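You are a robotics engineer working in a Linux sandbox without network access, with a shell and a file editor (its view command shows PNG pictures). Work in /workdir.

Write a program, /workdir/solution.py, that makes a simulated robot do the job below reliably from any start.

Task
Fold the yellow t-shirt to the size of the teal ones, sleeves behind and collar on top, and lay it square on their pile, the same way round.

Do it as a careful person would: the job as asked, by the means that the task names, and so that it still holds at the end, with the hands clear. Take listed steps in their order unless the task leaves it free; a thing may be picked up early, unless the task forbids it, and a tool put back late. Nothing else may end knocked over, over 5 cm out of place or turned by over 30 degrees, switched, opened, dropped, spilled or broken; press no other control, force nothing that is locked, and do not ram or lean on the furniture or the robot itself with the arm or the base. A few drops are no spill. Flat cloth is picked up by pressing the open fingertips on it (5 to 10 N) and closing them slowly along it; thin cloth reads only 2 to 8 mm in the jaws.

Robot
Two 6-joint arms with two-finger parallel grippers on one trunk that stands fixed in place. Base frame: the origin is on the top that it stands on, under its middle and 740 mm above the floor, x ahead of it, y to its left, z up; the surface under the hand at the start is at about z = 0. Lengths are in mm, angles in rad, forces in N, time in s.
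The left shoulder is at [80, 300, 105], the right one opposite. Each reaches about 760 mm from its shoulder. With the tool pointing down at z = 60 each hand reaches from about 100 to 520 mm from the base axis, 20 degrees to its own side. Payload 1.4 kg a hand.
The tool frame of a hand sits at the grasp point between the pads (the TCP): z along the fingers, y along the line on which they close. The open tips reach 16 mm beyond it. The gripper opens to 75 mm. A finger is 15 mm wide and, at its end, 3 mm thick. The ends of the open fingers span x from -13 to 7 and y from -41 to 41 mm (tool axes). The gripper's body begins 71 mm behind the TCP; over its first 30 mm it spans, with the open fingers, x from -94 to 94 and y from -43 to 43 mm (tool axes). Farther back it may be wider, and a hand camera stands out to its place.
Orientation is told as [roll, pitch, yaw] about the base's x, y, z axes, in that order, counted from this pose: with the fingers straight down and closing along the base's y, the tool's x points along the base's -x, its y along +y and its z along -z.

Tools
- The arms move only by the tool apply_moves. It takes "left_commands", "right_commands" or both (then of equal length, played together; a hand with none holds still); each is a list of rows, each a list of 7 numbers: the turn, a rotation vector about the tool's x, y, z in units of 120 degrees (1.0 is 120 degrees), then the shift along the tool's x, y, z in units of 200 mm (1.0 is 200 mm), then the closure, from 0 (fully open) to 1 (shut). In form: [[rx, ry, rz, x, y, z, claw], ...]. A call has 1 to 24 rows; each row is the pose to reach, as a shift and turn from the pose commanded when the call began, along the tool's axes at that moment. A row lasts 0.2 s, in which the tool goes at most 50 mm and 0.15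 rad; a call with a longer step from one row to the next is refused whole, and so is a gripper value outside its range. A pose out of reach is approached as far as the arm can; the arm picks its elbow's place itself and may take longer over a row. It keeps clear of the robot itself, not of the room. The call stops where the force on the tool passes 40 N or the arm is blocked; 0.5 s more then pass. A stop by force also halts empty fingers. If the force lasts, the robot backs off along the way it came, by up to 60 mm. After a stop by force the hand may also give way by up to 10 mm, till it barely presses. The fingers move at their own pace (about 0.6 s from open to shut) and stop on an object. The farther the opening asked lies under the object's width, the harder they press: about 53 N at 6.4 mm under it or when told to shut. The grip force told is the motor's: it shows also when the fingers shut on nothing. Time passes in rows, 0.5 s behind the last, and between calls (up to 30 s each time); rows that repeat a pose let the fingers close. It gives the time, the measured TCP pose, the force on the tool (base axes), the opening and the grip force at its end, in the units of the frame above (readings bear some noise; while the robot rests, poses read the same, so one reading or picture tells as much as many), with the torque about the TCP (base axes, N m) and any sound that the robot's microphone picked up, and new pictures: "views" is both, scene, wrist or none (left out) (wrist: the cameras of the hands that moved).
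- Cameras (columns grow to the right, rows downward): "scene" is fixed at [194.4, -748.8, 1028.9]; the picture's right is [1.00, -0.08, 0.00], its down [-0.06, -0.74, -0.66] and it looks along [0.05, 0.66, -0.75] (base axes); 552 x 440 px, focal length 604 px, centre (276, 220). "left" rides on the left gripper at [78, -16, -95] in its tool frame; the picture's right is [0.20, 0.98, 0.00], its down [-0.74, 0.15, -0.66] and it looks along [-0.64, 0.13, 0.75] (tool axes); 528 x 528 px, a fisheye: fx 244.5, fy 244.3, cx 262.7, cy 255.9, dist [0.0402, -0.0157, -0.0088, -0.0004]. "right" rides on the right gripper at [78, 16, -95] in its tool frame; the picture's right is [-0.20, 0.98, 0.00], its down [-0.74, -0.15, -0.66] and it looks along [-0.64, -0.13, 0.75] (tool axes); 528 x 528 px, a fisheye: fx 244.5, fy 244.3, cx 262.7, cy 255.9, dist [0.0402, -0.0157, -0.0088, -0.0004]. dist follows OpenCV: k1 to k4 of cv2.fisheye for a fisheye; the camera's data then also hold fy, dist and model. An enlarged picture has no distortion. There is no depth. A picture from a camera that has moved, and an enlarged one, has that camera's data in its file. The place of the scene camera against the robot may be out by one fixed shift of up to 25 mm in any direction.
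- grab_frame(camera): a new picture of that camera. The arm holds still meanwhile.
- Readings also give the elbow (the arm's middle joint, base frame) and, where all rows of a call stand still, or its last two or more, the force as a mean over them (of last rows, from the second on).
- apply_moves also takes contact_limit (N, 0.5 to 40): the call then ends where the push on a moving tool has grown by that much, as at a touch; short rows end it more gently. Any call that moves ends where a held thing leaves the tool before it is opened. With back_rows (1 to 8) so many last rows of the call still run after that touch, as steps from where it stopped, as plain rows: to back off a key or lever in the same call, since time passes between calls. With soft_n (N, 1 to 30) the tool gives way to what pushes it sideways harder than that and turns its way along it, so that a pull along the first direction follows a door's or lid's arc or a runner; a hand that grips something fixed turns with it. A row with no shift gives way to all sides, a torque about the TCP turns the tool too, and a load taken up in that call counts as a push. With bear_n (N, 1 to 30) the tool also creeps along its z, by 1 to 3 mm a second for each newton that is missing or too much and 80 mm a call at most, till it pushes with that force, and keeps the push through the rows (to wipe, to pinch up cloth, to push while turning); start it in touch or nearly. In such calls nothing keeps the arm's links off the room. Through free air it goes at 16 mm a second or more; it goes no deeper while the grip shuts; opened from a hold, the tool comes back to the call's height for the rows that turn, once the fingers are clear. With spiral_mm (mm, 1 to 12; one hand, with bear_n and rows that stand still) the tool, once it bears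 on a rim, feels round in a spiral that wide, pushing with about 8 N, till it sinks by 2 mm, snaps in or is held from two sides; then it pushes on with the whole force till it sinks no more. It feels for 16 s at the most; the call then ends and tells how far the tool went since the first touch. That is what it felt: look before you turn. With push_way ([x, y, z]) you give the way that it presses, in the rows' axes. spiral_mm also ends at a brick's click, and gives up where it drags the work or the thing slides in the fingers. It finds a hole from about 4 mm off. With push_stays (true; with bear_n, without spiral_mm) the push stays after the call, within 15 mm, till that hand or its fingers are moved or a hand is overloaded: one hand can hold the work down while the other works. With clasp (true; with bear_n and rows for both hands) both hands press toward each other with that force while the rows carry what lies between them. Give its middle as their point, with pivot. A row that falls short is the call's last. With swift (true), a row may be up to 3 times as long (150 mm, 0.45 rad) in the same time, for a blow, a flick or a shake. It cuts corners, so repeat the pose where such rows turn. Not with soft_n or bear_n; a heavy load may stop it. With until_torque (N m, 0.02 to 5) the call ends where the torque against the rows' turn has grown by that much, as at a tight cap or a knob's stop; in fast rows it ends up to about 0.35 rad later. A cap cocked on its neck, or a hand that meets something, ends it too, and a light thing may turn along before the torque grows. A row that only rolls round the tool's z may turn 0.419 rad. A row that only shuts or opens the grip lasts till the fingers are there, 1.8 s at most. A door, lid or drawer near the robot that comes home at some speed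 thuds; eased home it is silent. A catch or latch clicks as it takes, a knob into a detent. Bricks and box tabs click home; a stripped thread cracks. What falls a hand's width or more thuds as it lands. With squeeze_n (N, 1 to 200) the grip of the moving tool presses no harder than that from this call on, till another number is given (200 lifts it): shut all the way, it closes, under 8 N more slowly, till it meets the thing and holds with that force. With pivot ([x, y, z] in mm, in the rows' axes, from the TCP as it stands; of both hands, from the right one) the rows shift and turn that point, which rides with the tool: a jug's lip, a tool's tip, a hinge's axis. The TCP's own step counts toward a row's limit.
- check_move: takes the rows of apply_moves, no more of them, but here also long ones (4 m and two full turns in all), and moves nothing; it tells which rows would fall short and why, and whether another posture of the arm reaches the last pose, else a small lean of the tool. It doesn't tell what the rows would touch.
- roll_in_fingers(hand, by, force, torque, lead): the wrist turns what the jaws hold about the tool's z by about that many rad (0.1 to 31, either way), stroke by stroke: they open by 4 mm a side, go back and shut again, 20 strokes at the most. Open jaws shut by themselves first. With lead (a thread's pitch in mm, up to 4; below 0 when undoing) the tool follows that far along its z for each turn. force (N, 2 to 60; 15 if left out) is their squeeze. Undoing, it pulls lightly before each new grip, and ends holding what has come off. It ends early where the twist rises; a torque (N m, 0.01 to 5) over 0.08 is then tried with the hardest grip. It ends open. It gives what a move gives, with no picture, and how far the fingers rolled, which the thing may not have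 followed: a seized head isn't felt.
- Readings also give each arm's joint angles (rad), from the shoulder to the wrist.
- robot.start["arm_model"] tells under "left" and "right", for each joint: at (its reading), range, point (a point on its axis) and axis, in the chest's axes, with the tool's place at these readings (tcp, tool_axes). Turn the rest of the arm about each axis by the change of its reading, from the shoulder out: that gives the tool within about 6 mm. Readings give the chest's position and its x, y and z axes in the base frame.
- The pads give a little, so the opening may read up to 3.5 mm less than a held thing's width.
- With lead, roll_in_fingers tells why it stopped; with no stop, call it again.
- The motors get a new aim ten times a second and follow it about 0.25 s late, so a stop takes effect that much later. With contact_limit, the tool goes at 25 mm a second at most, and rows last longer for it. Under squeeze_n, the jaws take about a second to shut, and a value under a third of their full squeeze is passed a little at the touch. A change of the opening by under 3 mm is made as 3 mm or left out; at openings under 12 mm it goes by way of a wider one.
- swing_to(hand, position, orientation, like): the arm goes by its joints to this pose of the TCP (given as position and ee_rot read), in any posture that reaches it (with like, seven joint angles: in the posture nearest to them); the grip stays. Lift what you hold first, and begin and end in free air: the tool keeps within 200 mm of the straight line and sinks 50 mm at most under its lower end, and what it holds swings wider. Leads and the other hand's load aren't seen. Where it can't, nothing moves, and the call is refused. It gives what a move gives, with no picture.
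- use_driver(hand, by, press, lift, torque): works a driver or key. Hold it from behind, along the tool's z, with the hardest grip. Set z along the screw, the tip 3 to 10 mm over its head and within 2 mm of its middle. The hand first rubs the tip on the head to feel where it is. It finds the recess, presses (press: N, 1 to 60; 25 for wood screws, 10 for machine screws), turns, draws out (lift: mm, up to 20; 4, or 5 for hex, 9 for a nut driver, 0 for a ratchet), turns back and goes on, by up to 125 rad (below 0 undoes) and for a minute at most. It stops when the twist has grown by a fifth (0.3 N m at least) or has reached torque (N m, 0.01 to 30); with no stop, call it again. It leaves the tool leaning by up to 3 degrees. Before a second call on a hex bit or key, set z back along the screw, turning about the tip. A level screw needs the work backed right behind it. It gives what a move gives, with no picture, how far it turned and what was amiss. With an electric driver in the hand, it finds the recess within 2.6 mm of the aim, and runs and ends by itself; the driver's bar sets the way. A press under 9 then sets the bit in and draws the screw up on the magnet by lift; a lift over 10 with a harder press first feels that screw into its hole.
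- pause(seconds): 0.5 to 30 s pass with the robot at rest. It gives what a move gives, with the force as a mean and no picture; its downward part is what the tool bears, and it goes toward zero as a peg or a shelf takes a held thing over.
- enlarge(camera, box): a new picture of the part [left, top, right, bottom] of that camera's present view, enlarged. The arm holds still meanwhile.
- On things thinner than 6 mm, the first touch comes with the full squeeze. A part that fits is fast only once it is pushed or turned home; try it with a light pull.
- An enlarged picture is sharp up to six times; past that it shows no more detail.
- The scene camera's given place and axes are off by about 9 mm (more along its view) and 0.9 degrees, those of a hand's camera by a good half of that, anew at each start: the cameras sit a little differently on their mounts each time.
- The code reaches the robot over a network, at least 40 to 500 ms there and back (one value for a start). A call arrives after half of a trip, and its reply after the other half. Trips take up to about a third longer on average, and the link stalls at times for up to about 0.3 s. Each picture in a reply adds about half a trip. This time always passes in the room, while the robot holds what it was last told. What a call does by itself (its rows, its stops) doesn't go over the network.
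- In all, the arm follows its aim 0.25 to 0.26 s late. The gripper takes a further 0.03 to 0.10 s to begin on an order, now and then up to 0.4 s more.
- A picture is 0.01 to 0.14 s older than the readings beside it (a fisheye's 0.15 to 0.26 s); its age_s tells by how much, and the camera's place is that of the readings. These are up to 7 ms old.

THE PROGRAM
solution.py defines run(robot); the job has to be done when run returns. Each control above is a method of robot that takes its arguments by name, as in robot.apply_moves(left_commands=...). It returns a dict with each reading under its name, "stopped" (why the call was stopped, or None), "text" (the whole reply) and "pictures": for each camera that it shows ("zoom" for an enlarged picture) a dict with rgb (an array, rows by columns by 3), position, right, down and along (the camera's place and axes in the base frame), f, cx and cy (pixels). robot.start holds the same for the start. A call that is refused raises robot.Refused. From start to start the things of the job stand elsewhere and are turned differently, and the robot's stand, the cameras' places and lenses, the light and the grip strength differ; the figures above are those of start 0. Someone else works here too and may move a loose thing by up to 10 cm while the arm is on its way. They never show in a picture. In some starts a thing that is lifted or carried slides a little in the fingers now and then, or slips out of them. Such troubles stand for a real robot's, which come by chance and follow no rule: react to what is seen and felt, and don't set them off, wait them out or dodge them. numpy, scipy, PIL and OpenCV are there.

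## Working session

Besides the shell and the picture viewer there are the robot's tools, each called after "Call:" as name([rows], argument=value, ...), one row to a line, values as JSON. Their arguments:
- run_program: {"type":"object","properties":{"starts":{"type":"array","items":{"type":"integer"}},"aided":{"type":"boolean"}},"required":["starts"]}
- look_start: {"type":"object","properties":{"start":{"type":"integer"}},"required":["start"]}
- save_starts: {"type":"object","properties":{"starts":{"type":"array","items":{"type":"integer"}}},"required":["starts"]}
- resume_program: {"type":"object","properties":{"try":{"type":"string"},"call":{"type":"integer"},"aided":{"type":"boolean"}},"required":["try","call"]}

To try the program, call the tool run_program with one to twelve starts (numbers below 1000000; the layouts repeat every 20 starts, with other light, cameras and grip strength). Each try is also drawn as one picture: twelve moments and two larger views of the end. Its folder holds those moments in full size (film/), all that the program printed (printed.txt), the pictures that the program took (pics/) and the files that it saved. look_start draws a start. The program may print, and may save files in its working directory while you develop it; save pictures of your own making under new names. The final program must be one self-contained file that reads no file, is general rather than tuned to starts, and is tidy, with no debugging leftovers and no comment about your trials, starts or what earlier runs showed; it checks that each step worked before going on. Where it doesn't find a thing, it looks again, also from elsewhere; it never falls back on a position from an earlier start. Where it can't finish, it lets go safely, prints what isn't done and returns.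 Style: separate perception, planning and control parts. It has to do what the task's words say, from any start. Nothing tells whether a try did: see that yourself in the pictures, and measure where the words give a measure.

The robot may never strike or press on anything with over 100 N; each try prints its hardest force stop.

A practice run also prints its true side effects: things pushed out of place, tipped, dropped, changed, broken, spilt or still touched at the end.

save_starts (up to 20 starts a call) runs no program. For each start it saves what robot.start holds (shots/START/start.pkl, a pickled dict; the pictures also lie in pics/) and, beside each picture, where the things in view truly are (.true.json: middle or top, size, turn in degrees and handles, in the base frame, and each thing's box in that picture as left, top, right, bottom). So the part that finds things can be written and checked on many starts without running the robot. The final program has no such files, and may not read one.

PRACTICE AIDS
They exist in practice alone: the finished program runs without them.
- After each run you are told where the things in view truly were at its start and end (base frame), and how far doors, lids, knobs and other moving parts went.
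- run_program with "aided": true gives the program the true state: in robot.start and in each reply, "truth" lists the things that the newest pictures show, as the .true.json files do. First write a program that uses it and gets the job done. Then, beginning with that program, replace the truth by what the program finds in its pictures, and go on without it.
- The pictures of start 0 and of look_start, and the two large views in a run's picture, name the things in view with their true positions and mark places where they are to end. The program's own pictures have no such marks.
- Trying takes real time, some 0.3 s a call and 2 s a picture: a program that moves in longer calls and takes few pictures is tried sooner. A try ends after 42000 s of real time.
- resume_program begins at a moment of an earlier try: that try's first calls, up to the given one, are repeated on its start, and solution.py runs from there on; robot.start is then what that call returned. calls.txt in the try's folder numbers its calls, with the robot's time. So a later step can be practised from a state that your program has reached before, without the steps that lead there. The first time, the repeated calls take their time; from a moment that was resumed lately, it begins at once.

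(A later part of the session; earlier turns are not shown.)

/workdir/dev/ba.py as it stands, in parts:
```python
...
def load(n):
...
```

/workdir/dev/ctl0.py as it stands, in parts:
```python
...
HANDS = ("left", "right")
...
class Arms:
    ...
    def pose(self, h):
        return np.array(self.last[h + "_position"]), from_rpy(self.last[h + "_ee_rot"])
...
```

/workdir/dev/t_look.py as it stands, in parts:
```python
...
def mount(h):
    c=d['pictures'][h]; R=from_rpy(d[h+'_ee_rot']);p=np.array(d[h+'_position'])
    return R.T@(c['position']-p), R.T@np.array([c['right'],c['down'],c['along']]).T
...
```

```bash
mkdir -p /workdir/src; cd /workdir/src; cat > a_geom.py <<'EOF'
"""Folds a crumpled t-shirt with two arms and lays it on a pile of folded ones.

Lengths are in mm, angles in rad, in the robot's base frame; the table top is z = 0.
"""
import itertools
import math

import cv2
import numpy as np
from scipy.ndimage import map_coordinates
from scipy.optimize import least_squares
from scipy.spatial.transform import Rotation

LEFT, RIGHT = HANDS = ("left", "right")
DOWN = np.diag([-1.0, 1.0, -1.0])
UP = np.array([0.0, 0.0, 1.0])
FINGER_TIP = np.array([0.0, 0.0, 16.0])
CAMERA_SPOT = np.array([78.0, 0.0, -95.0])
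JOINTS = [0, 1, 3, 4, 5, 6]
FULL_OPENING = 75.0


class Trouble(Exception):
    """A step did not work out; the text says which."""


# --------------------------------------------------------------------------------------
# Geometry
# --------------------------------------------------------------------------------------

def wrap(angle):
    return (angle + math.pi) % (2 * math.pi) - math.pi


def unit(v):
    v = np.asarray(v, float)
    return v / (np.linalg.norm(v, axis=-1, keepdims=True) + 1e-12)


def heading(v):
    return math.atan2(v[1], v[0])


def direction(angle):
    return np.array([math.cos(angle), math.sin(angle)])


def across(v):
    """The plane vector turned a quarter turn counter-clockwise."""
    v = np.asarray(v, float)
    return np.stack([-v[..., 1], v[..., 0]], -1)


def at_height(p, z):
    return np.array([p[0], p[1], z], float)


def about(axis, angle):
    """Rotation about the coordinate axis 0, 1 or 2."""
    c, s = math.cos(angle), math.sin(angle)
    i, j = (axis + 1) % 3, (axis + 2) % 3
    R = np.eye(3)
    R[i, i], R[i, j], R[j, i], R[j, j] = c, -s, s, c
    return R


def turned(rotvec):
    return Rotation.from_rotvec(rotvec).as_matrix()


def from_rpy(rpy):
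    return Rotation.from_euler("xyz", rpy).as_matrix() @ DOWN


def to_rpy(R):
    return Rotation.from_matrix(R @ DOWN).as_euler("xyz")


def attitude(yaw, lean):
    """Tool axes: turned by yaw about the vertical, then leaned so the fingers point along the plane vector lean."""
    yaw, lean = np.asarray(yaw, float), np.asarray(lean, float)
    shape = np.broadcast_shapes(yaw.shape, lean.shape[:-1])
    yaw, lean = np.broadcast_to(yaw, shape).ravel(), np.broadcast_to(lean, shape + (2,)).reshape(-1, 2)
    zero = np.zeros_like(yaw)
    R = turned(np.c_[lean[:, 1], -lean[:, 0], zero]) @ turned(np.c_[zero, zero, yaw]) @ DOWN
    return R.reshape(shape + (3, 3))


def yaw_and_lean(R):
    lean = unit(R[:2, 2]) * math.acos(np.clip(-R[2, 2], -1, 1))
    upright = turned([-lean[1], lean[0], 0.0]) @ R @ DOWN
    return heading(upright[:2, 0]), lean


class Kinematics:
    """Closed-form model of one arm, with its measures taken from the robot's own arm model."""

    JOINT_STIFFNESS = np.array([80.0, 80.0, 80.0, 10.0, 10.0, 10.0])  # N m / rad

    def __init__(self, model, chest):
        points = np.array(model["point"])[JOINTS] + chest
        at = np.array(model["at"])[JOINTS]
        tool = np.array(model["tool_axes"]).T
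        self.limits = np.array(model["range"])[JOINTS]
        self.side = -math.copysign(1.0, model["axis"][0][2])
        self.base = points[0, :2]
        self.shoulder_r = np.linalg.norm(points[1, :2] - self.base)
        self.shoulder_z = points[1, 2]
        self.upper = np.linalg.norm(points[2] - points[1])
        fore = points[3] - points[2]
        self.fore = np.linalg.norm(fore)
        self.fore_bend = math.atan2(np.linalg.norm(fore[:2]), fore[2]) - at[1] - at[2]
        self.neck = (points[4] - points[3]) @ tool[:, 2]
        self.hand = tool.T @ (np.array(model["tcp"]) + chest - points[3] - self.neck * tool[:, 2])
        self.hand[1] = 0.0
        self.offset = np.zeros(6)  # true joint angles less their readings

    def chain(self, q):
        """Shoulder, elbow, forearm's end, wrist centre, TCP and the tool's axes."""
        turn = about(2, -self.side * q[0])
        out = turn[:, 0]
        shoulder = at_height(self.base, self.shoulder_z) + self.shoulder_r * out
        elbow = shoulder + self.upper * (math.sin(q[1]) * out + math.cos(q[1]) * UP)
        slope = q[1] + q[2] + self.fore_bend
        knuckle = elbow + self.fore * (math.sin(slope) * out + math.cos(slope) * UP)
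        frame = turn @ about(1, q[1] + q[2] + q[3] - math.pi)
        wrist = knuckle - self.neck * frame[:, 2]
        R = frame @ about(0, self.side * (q[4] - math.pi / 2)) @ about(2, self.side * q[5]) @ DOWN
        return shoulder, elbow, knuckle, wrist, wrist + R @ self.hand, R

    def forward(self, q):
        return self.chain(q)[4:]

    def tip(self, q):
        p, R = self.forward(q)
        return p + R @ FINGER_TIP

    def inverse(self, p, R):
        """Joint angles for any array of TCP poses; the elbow stays straight where the pose is too far."""
        w = np.asarray(p) - R @ self.hand
        dx, dy = w[..., 0] - self.base[0], w[..., 1] - self.base[1]
        azimuth = np.arctan2(dy, dx)
        c, s = np.cos(azimuth)[..., None], np.sin(azimuth)[..., None]
        M = R @ DOWN
        out, side = c * M[..., 0, :] + s * M[..., 1, :], c * M[..., 1, :] - s * M[..., 0, :]
        tilt = np.arcsin(np.clip(-side[..., 2], -1, 1))
        pitch = np.arctan2(out[..., 2], M[..., 2, 2])
        pitch = np.where(pitch > 1.5, pitch - 2 * math.pi, pitch)
        roll = np.arctan2(side[..., 0], side[..., 1])
        r = np.hypot(dx, dy) + self.neck * np.sin(pitch) - self.shoulder_r
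        z = w[..., 2] + self.neck * np.cos(pitch) - self.shoulder_z
        cosine = (r * r + z * z - self.upper ** 2 - self.fore ** 2) / (2 * self.upper * self.fore)
        bend = np.arccos(np.clip(cosine, -1, 1))
        lift = np.arctan2(r, z) - np.arctan2(self.fore * np.sin(bend), self.upper + self.fore * np.cos(bend))
        elbow = bend - self.fore_bend
        return np.stack([-self.side * azimuth, lift, elbow, pitch + math.pi - lift - elbow,
                         self.side * tilt + math.pi / 2, self.side * roll], -1)

    def reach(self, tip, R):
        """Joint angles that put the fingertips there, and how far that is from being easy to reach (0: it is)."""
        p = np.asarray(tip) - R @ FINGER_TIP
        q = self.inverse(p, R)
        low, high = self.limits[:, 0] + 0.05, self.limits[:, 1] - 0.05
        low[1], low[2], high[2] = -0.85, 0.55, 2.7
        read = q - self.offset
        strain = (np.maximum(low - read, 0) + np.maximum(read - high, 0)).sum(-1)
        stretch = np.linalg.norm(p - R @ self.hand - at_height(self.base, self.shoulder_z), axis=-1)
        strain += np.maximum(stretch - self.upper - self.fore - self.neck, 0) / 100
        camera = p + R @ CAMERA_SPOT
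        strain += np.maximum(38 - camera[..., 2], 0) / 100
        return q, strain

    def give(self, q, force):
        """The joints' deflection under a force at the fingertips."""
        tip = self.tip(q)
        jacobian = np.array([self.tip(q + 1e-4 * e) - tip for e in np.eye(6)]) / 1e-4 / 1000
        return jacobian @ force / self.JOINT_STIFFNESS

    def azimuth(self, p):
        return math.atan2(p[1] - self.base[1], p[0] - self.base[0])


EOF
cat > b_calib.py <<'EOF'
# --------------------------------------------------------------------------------------
# Perception: cameras and their calibration
# --------------------------------------------------------------------------------------

SHUT_HAND_OUTLINE = [[(265, 222), (175, 345), (112, 378), (115, 450), (160, 480), (160, 528), (325, 528),
                      (330, 480), (405, 450), (405, 410), (355, 400), (345, 345)]]
OPEN_HAND_OUTLINE = [[(188, 208), (40, 335), (100, 420), (165, 415), (195, 212)],
                     [(335, 232), (310, 400), (410, 430), (450, 390), (435, 340)],
                     [(95, 390), (450, 385), (410, 470), (325, 490), (325, 528), (160, 528), (110, 460)]]


class View:
    """One picture of a hand's fisheye camera, with the camera's pose."""

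    def __init__(self, reply, hand, kinematics):
        picture = reply["pictures"][hand]
        self.hand, self.kinematics = hand, kinematics
        self.rgb = np.ascontiguousarray(picture["rgb"])
        self.grey = cv2.GaussianBlur(self.rgb.astype(np.float32).mean(2), (0, 0), 0.7)
        self.focal = np.array([picture["f"], picture["fy"]])
        self.centre = np.array([picture["cx"], picture["cy"]])
        self.distortion = np.r_[np.asarray(picture["dist"])[::-1], 1.0]
        self.opening = reply[hand + "_gripper_width"]
        self.hidden = self._hidden()
        self.position = np.array(picture["position"], float)
        self.axes = Rotation.from_matrix(np.array([picture[k] for k in ("right", "down", "along")]).T).as_matrix()
        self.q = np.array(reply[hand + "_joint angles"])[JOINTS]
        tcp, tool = kinematics.forward(self.q)
        self.mount = tool.T @ (self.position - tcp), tool.T @ self.axes

    def _hidden(self):
        """Pixels behind the camera's own hand or outside the lens's circle."""
        rows, cols = self.grey.shape
        mask = np.zeros((rows, cols), np.uint8)
        for outline in SHUT_HAND_OUTLINE if self.opening < 10 else OPEN_HAND_OUTLINE:
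            cv2.fillPoly(mask, [np.array(outline)], 1)
        mask = cv2.dilate(mask if self.hand == LEFT else mask[:, ::-1].copy(), np.ones((29, 29)))
        v, u = np.mgrid[:rows, :cols]
        mask[np.hypot(u - self.centre[0], v - self.centre[1]) > 1.08 * self.focal[0]] = 1
        mask[:3] = mask[-3:] = mask[:, :3] = mask[:, -3:] = 1
        return mask

    def correct(self, errors):
        """Sets the camera's pose from the arm's errors: joint offsets, then the mount's shift and turn."""
        self.tcp, self.tool = self.kinematics.forward(self.q + errors[:6])
        self.position = self.tcp + self.tool @ (self.mount[0] + errors[6:9])
        self.axes = self.tool @ self.mount[1] @ turned(errors[9:12])

    def project(self, points, axes=None):
        v = (np.asarray(points, float) - self.position) @ (self.axes if axes is None else axes)
        r = np.hypot(v[..., 0], v[..., 1]) + 1e-9
        theta = np.minimum(np.arctan2(r, v[..., 2]), 1.4)
        return v[..., :2] * (theta * np.polyval(self.distortion, theta ** 2) / r)[..., None] * self.focal + self.centre

    def rays(self, pixels):
        m = (np.asarray(pixels, float) - self.centre) / self.focal
        bent = theta = np.linalg.norm(m, axis=-1, keepdims=True) + 1e-9
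        for _ in range(5):
            theta = bent / np.polyval(self.distortion, theta ** 2)
        return np.concatenate([m * np.sin(theta) / bent, np.cos(theta)], -1) @ self.axes.T

    def on_plane(self, pixels, z):
        rays = self.rays(pixels)
        return self.position + rays * ((z - self.position[2]) / rays[..., 2:])


def sample(image, pixels, order=1):
    return map_coordinates(image, [pixels[..., 1], pixels[..., 0]], order=order, mode="nearest")


class Calibration:
    """Finds each arm's joint offsets and its camera's mount from the arms' foot plates,
    the straightness of the table's front edge and the hand's own fingertips."""

    SPREAD = np.array([0.02, 0.02, 0.02, 0.04, 0.04, 0.04, 4.0, 4.0, 4.0, 0.008, 0.008, 0.008])
    PLATE = (35.0, 100.0)  # half the depth and half the width of a foot plate
    TIP_CORNER = (3.7, 2.6, 16.0)  # a fingertip's visible corner: tool x, y beyond the jaw's face, z

    def __init__(self, kinematics):
        self.kinematics = kinematics
        self.errors = {hand: np.zeros(12) for hand in HANDS}
        self.table_edge = None  # x at y = 0, and slant
        self.edges, self.tips = [], []
        deep, wide = self.PLATE
        marks = []
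        for arm, s in itertools.product(kinematics.values(), (1, -1)):
            x, y = arm.base
            marks += [(x + deep, y + s * k, 1, 0) for k in np.linspace(46, wide - 12, 6)]
            marks += [(x - deep, y + s * k, -1, 0) for k in np.linspace(62, wide - 12, 3)]
            marks += [(x + k, y + s * wide, 0, s) for k in np.linspace(11 - deep, deep - 11, 7)]
        self.plate_marks = np.array(marks)

    def _marks(self, edge):
        """Points on the landmarks' edges, the way to their brighter side, and which are the plates'."""
        y = np.arange(-660.0, 661.0, 40.0)
        marks = np.vstack([self.plate_marks, np.c_[edge[0] + edge[1] * y, y, -np.ones_like(y), 0 * y]])
        zero = np.zeros(len(marks))
        return np.c_[marks[:, :2], zero], np.c_[marks[:, 2:], zero], np.arange(len(marks)) < len(self.plate_marks)

    @staticmethod
    def _normals(view, points, bright, axes):
        pixels = view.project(points, axes)
        normals = unit(across(view.project(points + np.cross(bright, UP), axes) - pixels))
        towards = np.sum(normals * (view.project(points + bright, axes) - pixels), -1, keepdims=True)
        return pixels, normals * np.sign(towards)

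    def _search(self, view, span):
        """The camera's axes, turned by up to span, under which the landmarks best meet the picture's edges."""
        blurred = cv2.GaussianBlur(view.grey, (0, 0), 2.0)
        slope = np.dstack([cv2.Sobel(blurred, cv2.CV_32F, 1, 0), cv2.Sobel(blurred, cv2.CV_32F, 0, 1)])
        slope[view.hidden > 0] = 0

        def scores(edge, plates, candidates):
            points, bright, is_plate = self._marks(edge)
            points, bright = points[is_plate == plates], bright[is_plate == plates]
            normals = self._normals(view, points, bright, view.axes)[1]
            pixels = np.clip(view.project(points, candidates).round().astype(int), 0, len(slope) - 1)
            return np.clip((slope[pixels[..., 1], pixels[..., 0]] * normals).sum(-1), -20, 70).sum(-1)

        steps = np.arange(-span, span + 1e-6, 0.014)
        candidates = turned(np.array(list(itertools.product(steps, repeat=3)))) @ view.axes
        known = self.table_edge is not None
        edges = [self.table_edge] if known else [np.array([x, 0.0]) for x in np.arange(350.0, 760.0, 6.0)]
        on_plates = scores(edges[0], True, candidates)
        best = np.argsort(-on_plates)[:len(candidates) if known else 300]
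        total = np.array([on_plates[best] + scores(edge, False, candidates[best]) for edge in edges])
        i, j = np.unravel_index(total.argmax(), total.shape)
        self.table_edge = edges[i]
        return candidates[best[j]]

    def _measure(self, view, axes, span):
        """For each landmark in sight: its index, the pixel of the edge found near it and that edge's normal."""
        points, bright, _ = self._marks(self.table_edge)
        pixels, normals = self._normals(view, points, bright, axes)
        steps = np.arange(-span - 1.0, span + 1.01, 0.5)
        lines = pixels[:, None] + steps[:, None] * normals[:, None]
        profile = sample(view.grey, lines)
        rise = profile[:, 4:] - profile[:, :-4]
        peak, row = rise.argmax(1), np.arange(len(points))
        inner = np.clip(peak, 1, rise.shape[1] - 2)
        a, b, c = (rise[row, inner + k] for k in (-1, 0, 1))
        shift = steps[2:-2][inner] + 0.25 * (a - c) / np.minimum(a - 2 * b + c, -1e-6)
        good = (peak == inner) & (b > 14) & ~sample(view.hidden, lines, 0).any(1)
        good &= np.linalg.norm(points - view.position, axis=1) < 950
        return row[good], (pixels + shift[:, None] * normals)[good], normals[good]

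    def _tip_corners(self, view):
        x, beyond, z = self.TIP_CORNER
        return view.tcp + np.array([[x, s * (view.opening / 2 + beyond), z] for s in (1, -1)]) @ view.tool.T

    def add_fingertips(self, view):
        """Uses the open fingertips, where they stand out dark against the table."""
        view.correct(self.errors[view.hand])
        brightness = cv2.GaussianBlur(view.rgb.max(2).astype(np.float32), (0, 0), 0.7)
        for k, pixel in enumerate(view.project(self._tip_corners(view))):
            u, v = pixel.astype(int) - 24
            window = brightness[v:v + 68, u:u + 49]
            dark, light = np.percentile(window, [2, 60])
            labels = cv2.connectedComponents((window < (dark + light) / 2).astype(np.uint8))[1]
            rows, cols = np.nonzero((labels == np.bincount(labels[-1], labels[-1] > 0).argmax()) & (labels > 0))
            if light - dark > 40 and len(rows) and rows.min() > 1:
                self.tips.append((view, k, np.array([u + cols[rows <= rows.min() + 2].mean(), v + rows.min()])))

    def add(self, view):
        seen = sum(v.hand == view.hand for v, _ in self.edges)
        view.correct(self.errors[view.hand])
        self.edges.append((view, self._measure(view, self._search(view, (0.14, 0.098, 0.056)[min(seen, 2)]), 5)))
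        self._solve(3)

    def finish(self):
        """Measures all edges anew under the present solution and returns each arm's median misfit in pixels."""
        for span in (4, 3):
            self.edges = [(view, self._measure(view, view.axes, span)) for view, _ in self.edges]
            self._solve(3)
        points = self._marks(self.table_edge)[0]
        misfit = {}
        for hand in HANDS:
            self.kinematics[hand].offset = self.errors[hand][:6]
            gaps = np.concatenate([self._gaps(v, points, found) for v, found in self.edges if v.hand == hand])
            misfit[hand] = np.median(np.abs(gaps)) if len(gaps) > 100 else math.inf
        return misfit

    @staticmethod
    def _gaps(view, points, found, axes=None):
        index, pixels, normals = found
        return np.sum((view.project(points[index], axes) - pixels) * normals, 1)

    def _solve(self, rounds):
        scale = np.r_[self.SPREAD, self.SPREAD, 100.0, 0.004]
        prior = np.r_[np.zeros(24), self.table_edge[0], 0.0]

        def residuals(x):
            values = prior + x * scale
            self.errors, self.table_edge = {LEFT: values[:12], RIGHT: values[12:24]}, values[24:]
            points = self._marks(self.table_edge)[0]
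            for view in {v for v, *_ in self.edges + self.tips}:
                view.correct(self.errors[view.hand])
            gaps = [self._gaps(view, points, found) for view, found in self.edges]
            gaps += [2 * (view.project(self._tip_corners(view)[k]) - pixel) for view, k, pixel in self.tips]
            gaps = np.concatenate(gaps)
            return np.r_[x, 0.6 * gaps / (1 + gaps ** 2) ** 0.25]

        start = (np.r_[self.errors[LEFT], self.errors[RIGHT], self.table_edge] - prior) / scale
        residuals(least_squares(residuals, start, diff_step=None, max_nfev=rounds + 1).x)

    def view(self, reply, hand):
        """A calibrated view, trimmed on the landmarks that it shows."""
        view = View(reply, hand, self.kinematics[hand])
        view.correct(self.errors[hand])
        points, found = self._marks(self.table_edge)[0], self._measure(view, view.axes, 4)

        def residuals(x):
            gaps = self._gaps(view, points, found, turned(x * 0.004) @ view.axes)
            return np.r_[x, gaps / (1 + gaps ** 2) ** 0.25]

        view.axes = turned(least_squares(residuals, np.zeros(3), max_nfev=5).x * 0.004) @ view.axes
        return view


EOF
cd ../dev; cat > t_cal.py <<'EOF'
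import pickle,time,sys
exec(open('../src/a_geom.py').read()+open('../src/b_calib.py').read())
np.set_printoptions(precision=2,suppress=True,linewidth=200)
for n in (0,1,8,10,16,19):
    S=pickle.load(open(f'../runs/005_start{n}/shots.pkl','rb')); st=pickle.load(open(f'../shots/{n}/start.pkl','rb'))
    K={h:Kinematics(st['arm_model'][h],np.array(st['chest position'])) for h in HANDS}
    t=time.time(); C=Calibration(K)
    for i,h in ((0,LEFT),(0,RIGHT),(6,LEFT),(6,RIGHT)): C.add_fingertips(View(S[i],h,K[h]))
    for i,h in ((1,LEFT),(1,RIGHT),(3,LEFT),(4,LEFT),(5,RIGHT),(5,LEFT),(3,RIGHT),(8,RIGHT),(10,LEFT),(10,RIGHT)): C.add(View(S[i],h,K[h]))
    print(n,C.finish(),C.table_edge,len(C.tips),[len(f[0]) for v,f in C.edges],round(time.time()-t,1))
    for h in HANDS: print('  ',np.degrees(C.errors[h][:6]),C.errors[h][6:9],np.degrees(C.errors[h][9:]))
EOF
OMP_NUM_THREADS=1 python3 t_cal.py
```

```text
0 {'left': np.float64(0.31770992900902695), 'right': np.float64(0.20550718731237666)} [510.85   0.  ] 7 [44, 41, 32, 13, 29, 10, 10, 19, 44, 38] 1.6
   [-0.55  0.32  0.52  2.38 -2.06 -2.14] [-14.26   2.85  11.08] [-0.16 -0.17 -0.07]
   [-0.18  0.89 -0.42  0.52 -0.56  0.95] [-5.8   3.47  1.26] [-0.49 -0.13 -0.05]
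1 {'left': np.float64(0.1736910469383715), 'right': np.float64(0.23358120854664047)} [508.31   0.  ] 6 [39, 36, 24, 14, 34, 9, 9, 19, 39, 35] 1.5
   [ 1.32 -0.01  0.07 -1.27  2.59  0.25] [-9.41  2.86  3.08] [-0.45 -0.07 -0.34]
   [ 0.42 -0.1   0.79 -2.22  0.49  3.26] [-1.03  3.09 -0.34] [-0.53  0.15 -0.13]
8 {'left': np.float64(0.1943293891907937), 'right': np.float64(0.3188959243557662)} [507.38   0.  ] 8 [44, 25, 32, 13, 32, 10, 9, 18, 44, 25] 1.5
   [1.26 0.63 0.4  0.   1.2  0.16] [ 2.81  0.4  -5.39] [-0.12  0.06 -0.22]
   [ 1.52 -1.62  1.96 -3.52  1.53  2.37] [ 6.45  3.08 -7.  ] [0.07 0.54 0.31]
10 {'left': np.float64(0.20183404701592292), 'right': np.float64(0.48469363823584277)} [514.44   0.  ] 7 [41, 45, 29, 13, 27, 11, 11, 20, 43, 45] 1.7
   [-0.76 -0.12  0.33  3.1  -0.48  0.14] [ 3.43 -6.55 -3.76] [ 0.35 -0.18  0.01]
   [-1.2   1.55 -2.1   4.61 -0.59  0.3 ] [-3.47  2.24 -2.54] [ 0.45 -0.38 -0.07]
16 {'left': np.float64(0.18044263284579048), 'right': np.float64(0.19648030116543333)} [509.87   0.  ] 8 [42, 27, 30, 14, 28, 10, 10, 21, 40, 27] 1.6
   [ 0.58  0.25 -0.26  0.12  0.72 -1.52] [-1.14 -1.67  3.47] [-0.45 -0.17  0.15]
   [-0.75  0.75 -0.52  0.61 -0.78 -3.94] [1.75 0.22 2.78] [-0.24  0.09  0.09]
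19 {'left': np.float64(0.2383068220354322), 'right': np.float64(0.2530108754138323)} [510.28   0.  ] 8 [43, 39, 31, 14, 27, 10, 9, 18, 42, 39] 1.5
   [ 1.51 -0.1   0.05 -0.29  3.54  0.24] [ 0.93 -2.79 -8.77] [-0.09 -0.29 -0.19]
   [ 0.96  0.08  0.5  -0.91  1.99  3.12] [-1.24 -2.89  5.44] [ 0.18 -0.55 -0.52]
```

```bash
cd /workdir; ls; ls src dev runs; cat src/a_geom.py
```

```text
dev
pics
runs
shots
solution.py
src
start0
dev:
ba.py
build.py
cam0.py
ctl0.py
e1.py
e2.py
fake.py
kin.py
mont.py
t_cal.py
t_design.py
t_kin.py
t_look.py
t_look2.py
t_look3.py
t_o.py
t_o2.py
t_tips.py

runs:
002_start1
003_start0
004_start8
005_start0
005_start1
005_start10
005_start16
005_start19
005_start8

src:
a_geom.py
b_calib.py
"""Folds a crumpled t-shirt with two arms and lays it on a pile of folded ones.

Lengths are in mm, angles in rad, in the robot's base frame; the table top is z = 0.
"""
import itertools
import math

import cv2
import numpy as np
from scipy.ndimage import map_coordinates
from scipy.optimize import least_squares
from scipy.spatial.transform import Rotation

LEFT, RIGHT = HANDS = ("left", "right")
DOWN = np.diag([-1.0, 1.0, -1.0])
UP = np.array([0.0, 0.0, 1.0])
FINGER_TIP = np.array([0.0, 0.0, 16.0])
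CAMERA_SPOT = np.array([78.0, 0.0, -95.0])
JOINTS = [0, 1, 3, 4, 5, 6]
FULL_OPENING = 75.0


class Trouble(Exception):
    """A step did not work out; the text says which."""


# --------------------------------------------------------------------------------------
# Geometry
# --------------------------------------------------------------------------------------

def wrap(angle):
    return (angle + math.pi) % (2 * math.pi) - math.pi


def unit(v):
    v = np.asarray(v, float)
    return v / (np.linalg.norm(v, axis=-1, keepdims=True) + 1e-12)


def heading(v):
    return math.atan2(v[1], v[0])


def direction(angle):
    return np.array([math.cos(angle), math.sin(angle)])


def across(v):
    """The plane vector turned a quarter turn counter-clockwise."""
    v = np.asarray(v, float)
    return np.stack([-v[..., 1], v[..., 0]], -1)


def at_height(p, z):
    return np.array([p[0], p[1], z], float)


def about(axis, angle):
    """Rotation about the coordinate axis 0, 1 or 2."""
    c, s = math.cos(angle), math.sin(angle)
    i, j = (axis + 1) % 3, (axis + 2) % 3
    R = np.eye(3)
    R[i, i], R[i, j], R[j, i], R[j, j] = c, -s, s, c
    return R


def turned(rotvec):
    return Rotation.from_rotvec(rotvec).as_matrix()


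def from_rpy(rpy):
    return Rotation.from_euler("xyz", rpy).as_matrix() @ DOWN


def to_rpy(R):
    return Rotation.from_matrix(R @ DOWN).as_euler("xyz")


def attitude(yaw, lean):
    """Tool axes: turned by yaw about the vertical, then leaned so the fingers point along the plane vector lean."""
    yaw, lean = np.asarray(yaw, float), np.asarray(lean, float)
    shape = np.broadcast_shapes(yaw.shape, lean.shape[:-1])
    yaw, lean = np.broadcast_to(yaw, shape).ravel(), np.broadcast_to(lean, shape + (2,)).reshape(-1, 2)
    zero = np.zeros_like(yaw)
    R = turned(np.c_[lean[:, 1], -lean[:, 0], zero]) @ turned(np.c_[zero, zero, yaw]) @ DOWN
    return R.reshape(shape + (3, 3))


def yaw_and_lean(R):
    lean = unit(R[:2, 2]) * math.acos(np.clip(-R[2, 2], -1, 1))
    upright = turned([-lean[1], lean[0], 0.0]) @ R @ DOWN
    return heading(upright[:2, 0]), lean


class Kinematics:
    """Closed-form model of one arm, with its measures taken from the robot's own arm model."""

    JOINT_STIFFNESS = np.array([80.0, 80.0, 80.0, 10.0, 10.0, 10.0])  # N m / rad

    def __init__(self, model, chest):
        points = np.array(model["point"])[JOINTS] + chest
        at = np.array(model["at"])[JOINTS]
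        tool = np.array(model["tool_axes"]).T
        self.limits = np.array(model["range"])[JOINTS]
        self.side = -math.copysign(1.0, model["axis"][0][2])
        self.base = points[0, :2]
        self.shoulder_r = np.linalg.norm(points[1, :2] - self.base)
        self.shoulder_z = points[1, 2]
        self.upper = np.linalg.norm(points[2] - points[1])
        fore = points[3] - points[2]
        self.fore = np.linalg.norm(fore)
        self.fore_bend = math.atan2(np.linalg.norm(fore[:2]), fore[2]) - at[1] - at[2]
        self.neck = (points[4] - points[3]) @ tool[:, 2]
        self.hand = tool.T @ (np.array(model["tcp"]) + chest - points[3] - self.neck * tool[:, 2])
        self.hand[1] = 0.0
        self.offset = np.zeros(6)  # true joint angles less their readings

    def chain(self, q):
        """Shoulder, elbow, forearm's end, wrist centre, TCP and the tool's axes."""
        turn = about(2, -self.side * q[0])
        out = turn[:, 0]
        shoulder = at_height(self.base, self.shoulder_z) + self.shoulder_r * out
        elbow = shoulder + self.upper * (math.sin(q[1]) * out + math.cos(q[1]) * UP)
        slope = q[1] + q[2] + self.fore_bend
        knuckle = elbow + self.fore * (math.sin(slope) * out + math.cos(slope) * UP)
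        frame = turn @ about(1, q[1] + q[2] + q[3] - math.pi)
        wrist = knuckle - self.neck * frame[:, 2]
        R = frame @ about(0, self.side * (q[4] - math.pi / 2)) @ about(2, self.side * q[5]) @ DOWN
        return shoulder, elbow, knuckle, wrist, wrist + R @ self.hand, R

    def forward(self, q):
        return self.chain(q)[4:]

    def tip(self, q):
        p, R = self.forward(q)
        return p + R @ FINGER_TIP

    def inverse(self, p, R):
        """Joint angles for any array of TCP poses; the elbow stays straight where the pose is too far."""
        w = np.asarray(p) - R @ self.hand
        dx, dy = w[..., 0] - self.base[0], w[..., 1] - self.base[1]
        azimuth = np.arctan2(dy, dx)
        c, s = np.cos(azimuth)[..., None], np.sin(azimuth)[..., None]
        M = R @ DOWN
        out, side = c * M[..., 0, :] + s * M[..., 1, :], c * M[..., 1, :] - s * M[..., 0, :]
        tilt = np.arcsin(np.clip(-side[..., 2], -1, 1))
        pitch = np.arctan2(out[..., 2], M[..., 2, 2])
        pitch = np.where(pitch > 1.5, pitch - 2 * math.pi, pitch)
        roll = np.arctan2(side[..., 0], side[..., 1])
        r = np.hypot(dx, dy) + self.neck * np.sin(pitch) - self.shoulder_r
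        z = w[..., 2] + self.neck * np.cos(pitch) - self.shoulder_z
        cosine = (r * r + z * z - self.upper ** 2 - self.fore ** 2) / (2 * self.upper * self.fore)
        bend = np.arccos(np.clip(cosine, -1, 1))
        lift = np.arctan2(r, z) - np.arctan2(self.fore * np.sin(bend), self.upper + self.fore * np.cos(bend))
        elbow = bend - self.fore_bend
        return np.stack([-self.side * azimuth, lift, elbow, pitch + math.pi - lift - elbow,
                         self.side * tilt + math.pi / 2, self.side * roll], -1)

    def reach(self, tip, R):
        """Joint angles that put the fingertips there, and how far that is from being easy to reach (0: it is)."""
        p = np.asarray(tip) - R @ FINGER_TIP
        q = self.inverse(p, R)
        low, high = self.limits[:, 0] + 0.05, self.limits[:, 1] - 0.05
        low[1], low[2], high[2] = -0.85, 0.55, 2.7
        read = q - self.offset
        strain = (np.maximum(low - read, 0) + np.maximum(read - high, 0)).sum(-1)
        stretch = np.linalg.norm(p - R @ self.hand - at_height(self.base, self.shoulder_z), axis=-1)
        strain += np.maximum(stretch - self.upper - self.fore - self.neck, 0) / 100
        camera = p + R @ CAMERA_SPOT
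        strain += np.maximum(38 - camera[..., 2], 0) / 100
        return q, strain

    def give(self, q, force):
        """The joints' deflection under a force at the fingertips."""
        tip = self.tip(q)
        jacobian = np.array([self.tip(q + 1e-4 * e) - tip for e in np.eye(6)]) / 1e-4 / 1000
        return jacobian @ force / self.JOINT_STIFFNESS

    def azimuth(self, p):
        return math.atan2(p[1] - self.base[1], p[0] - self.base[0])
```

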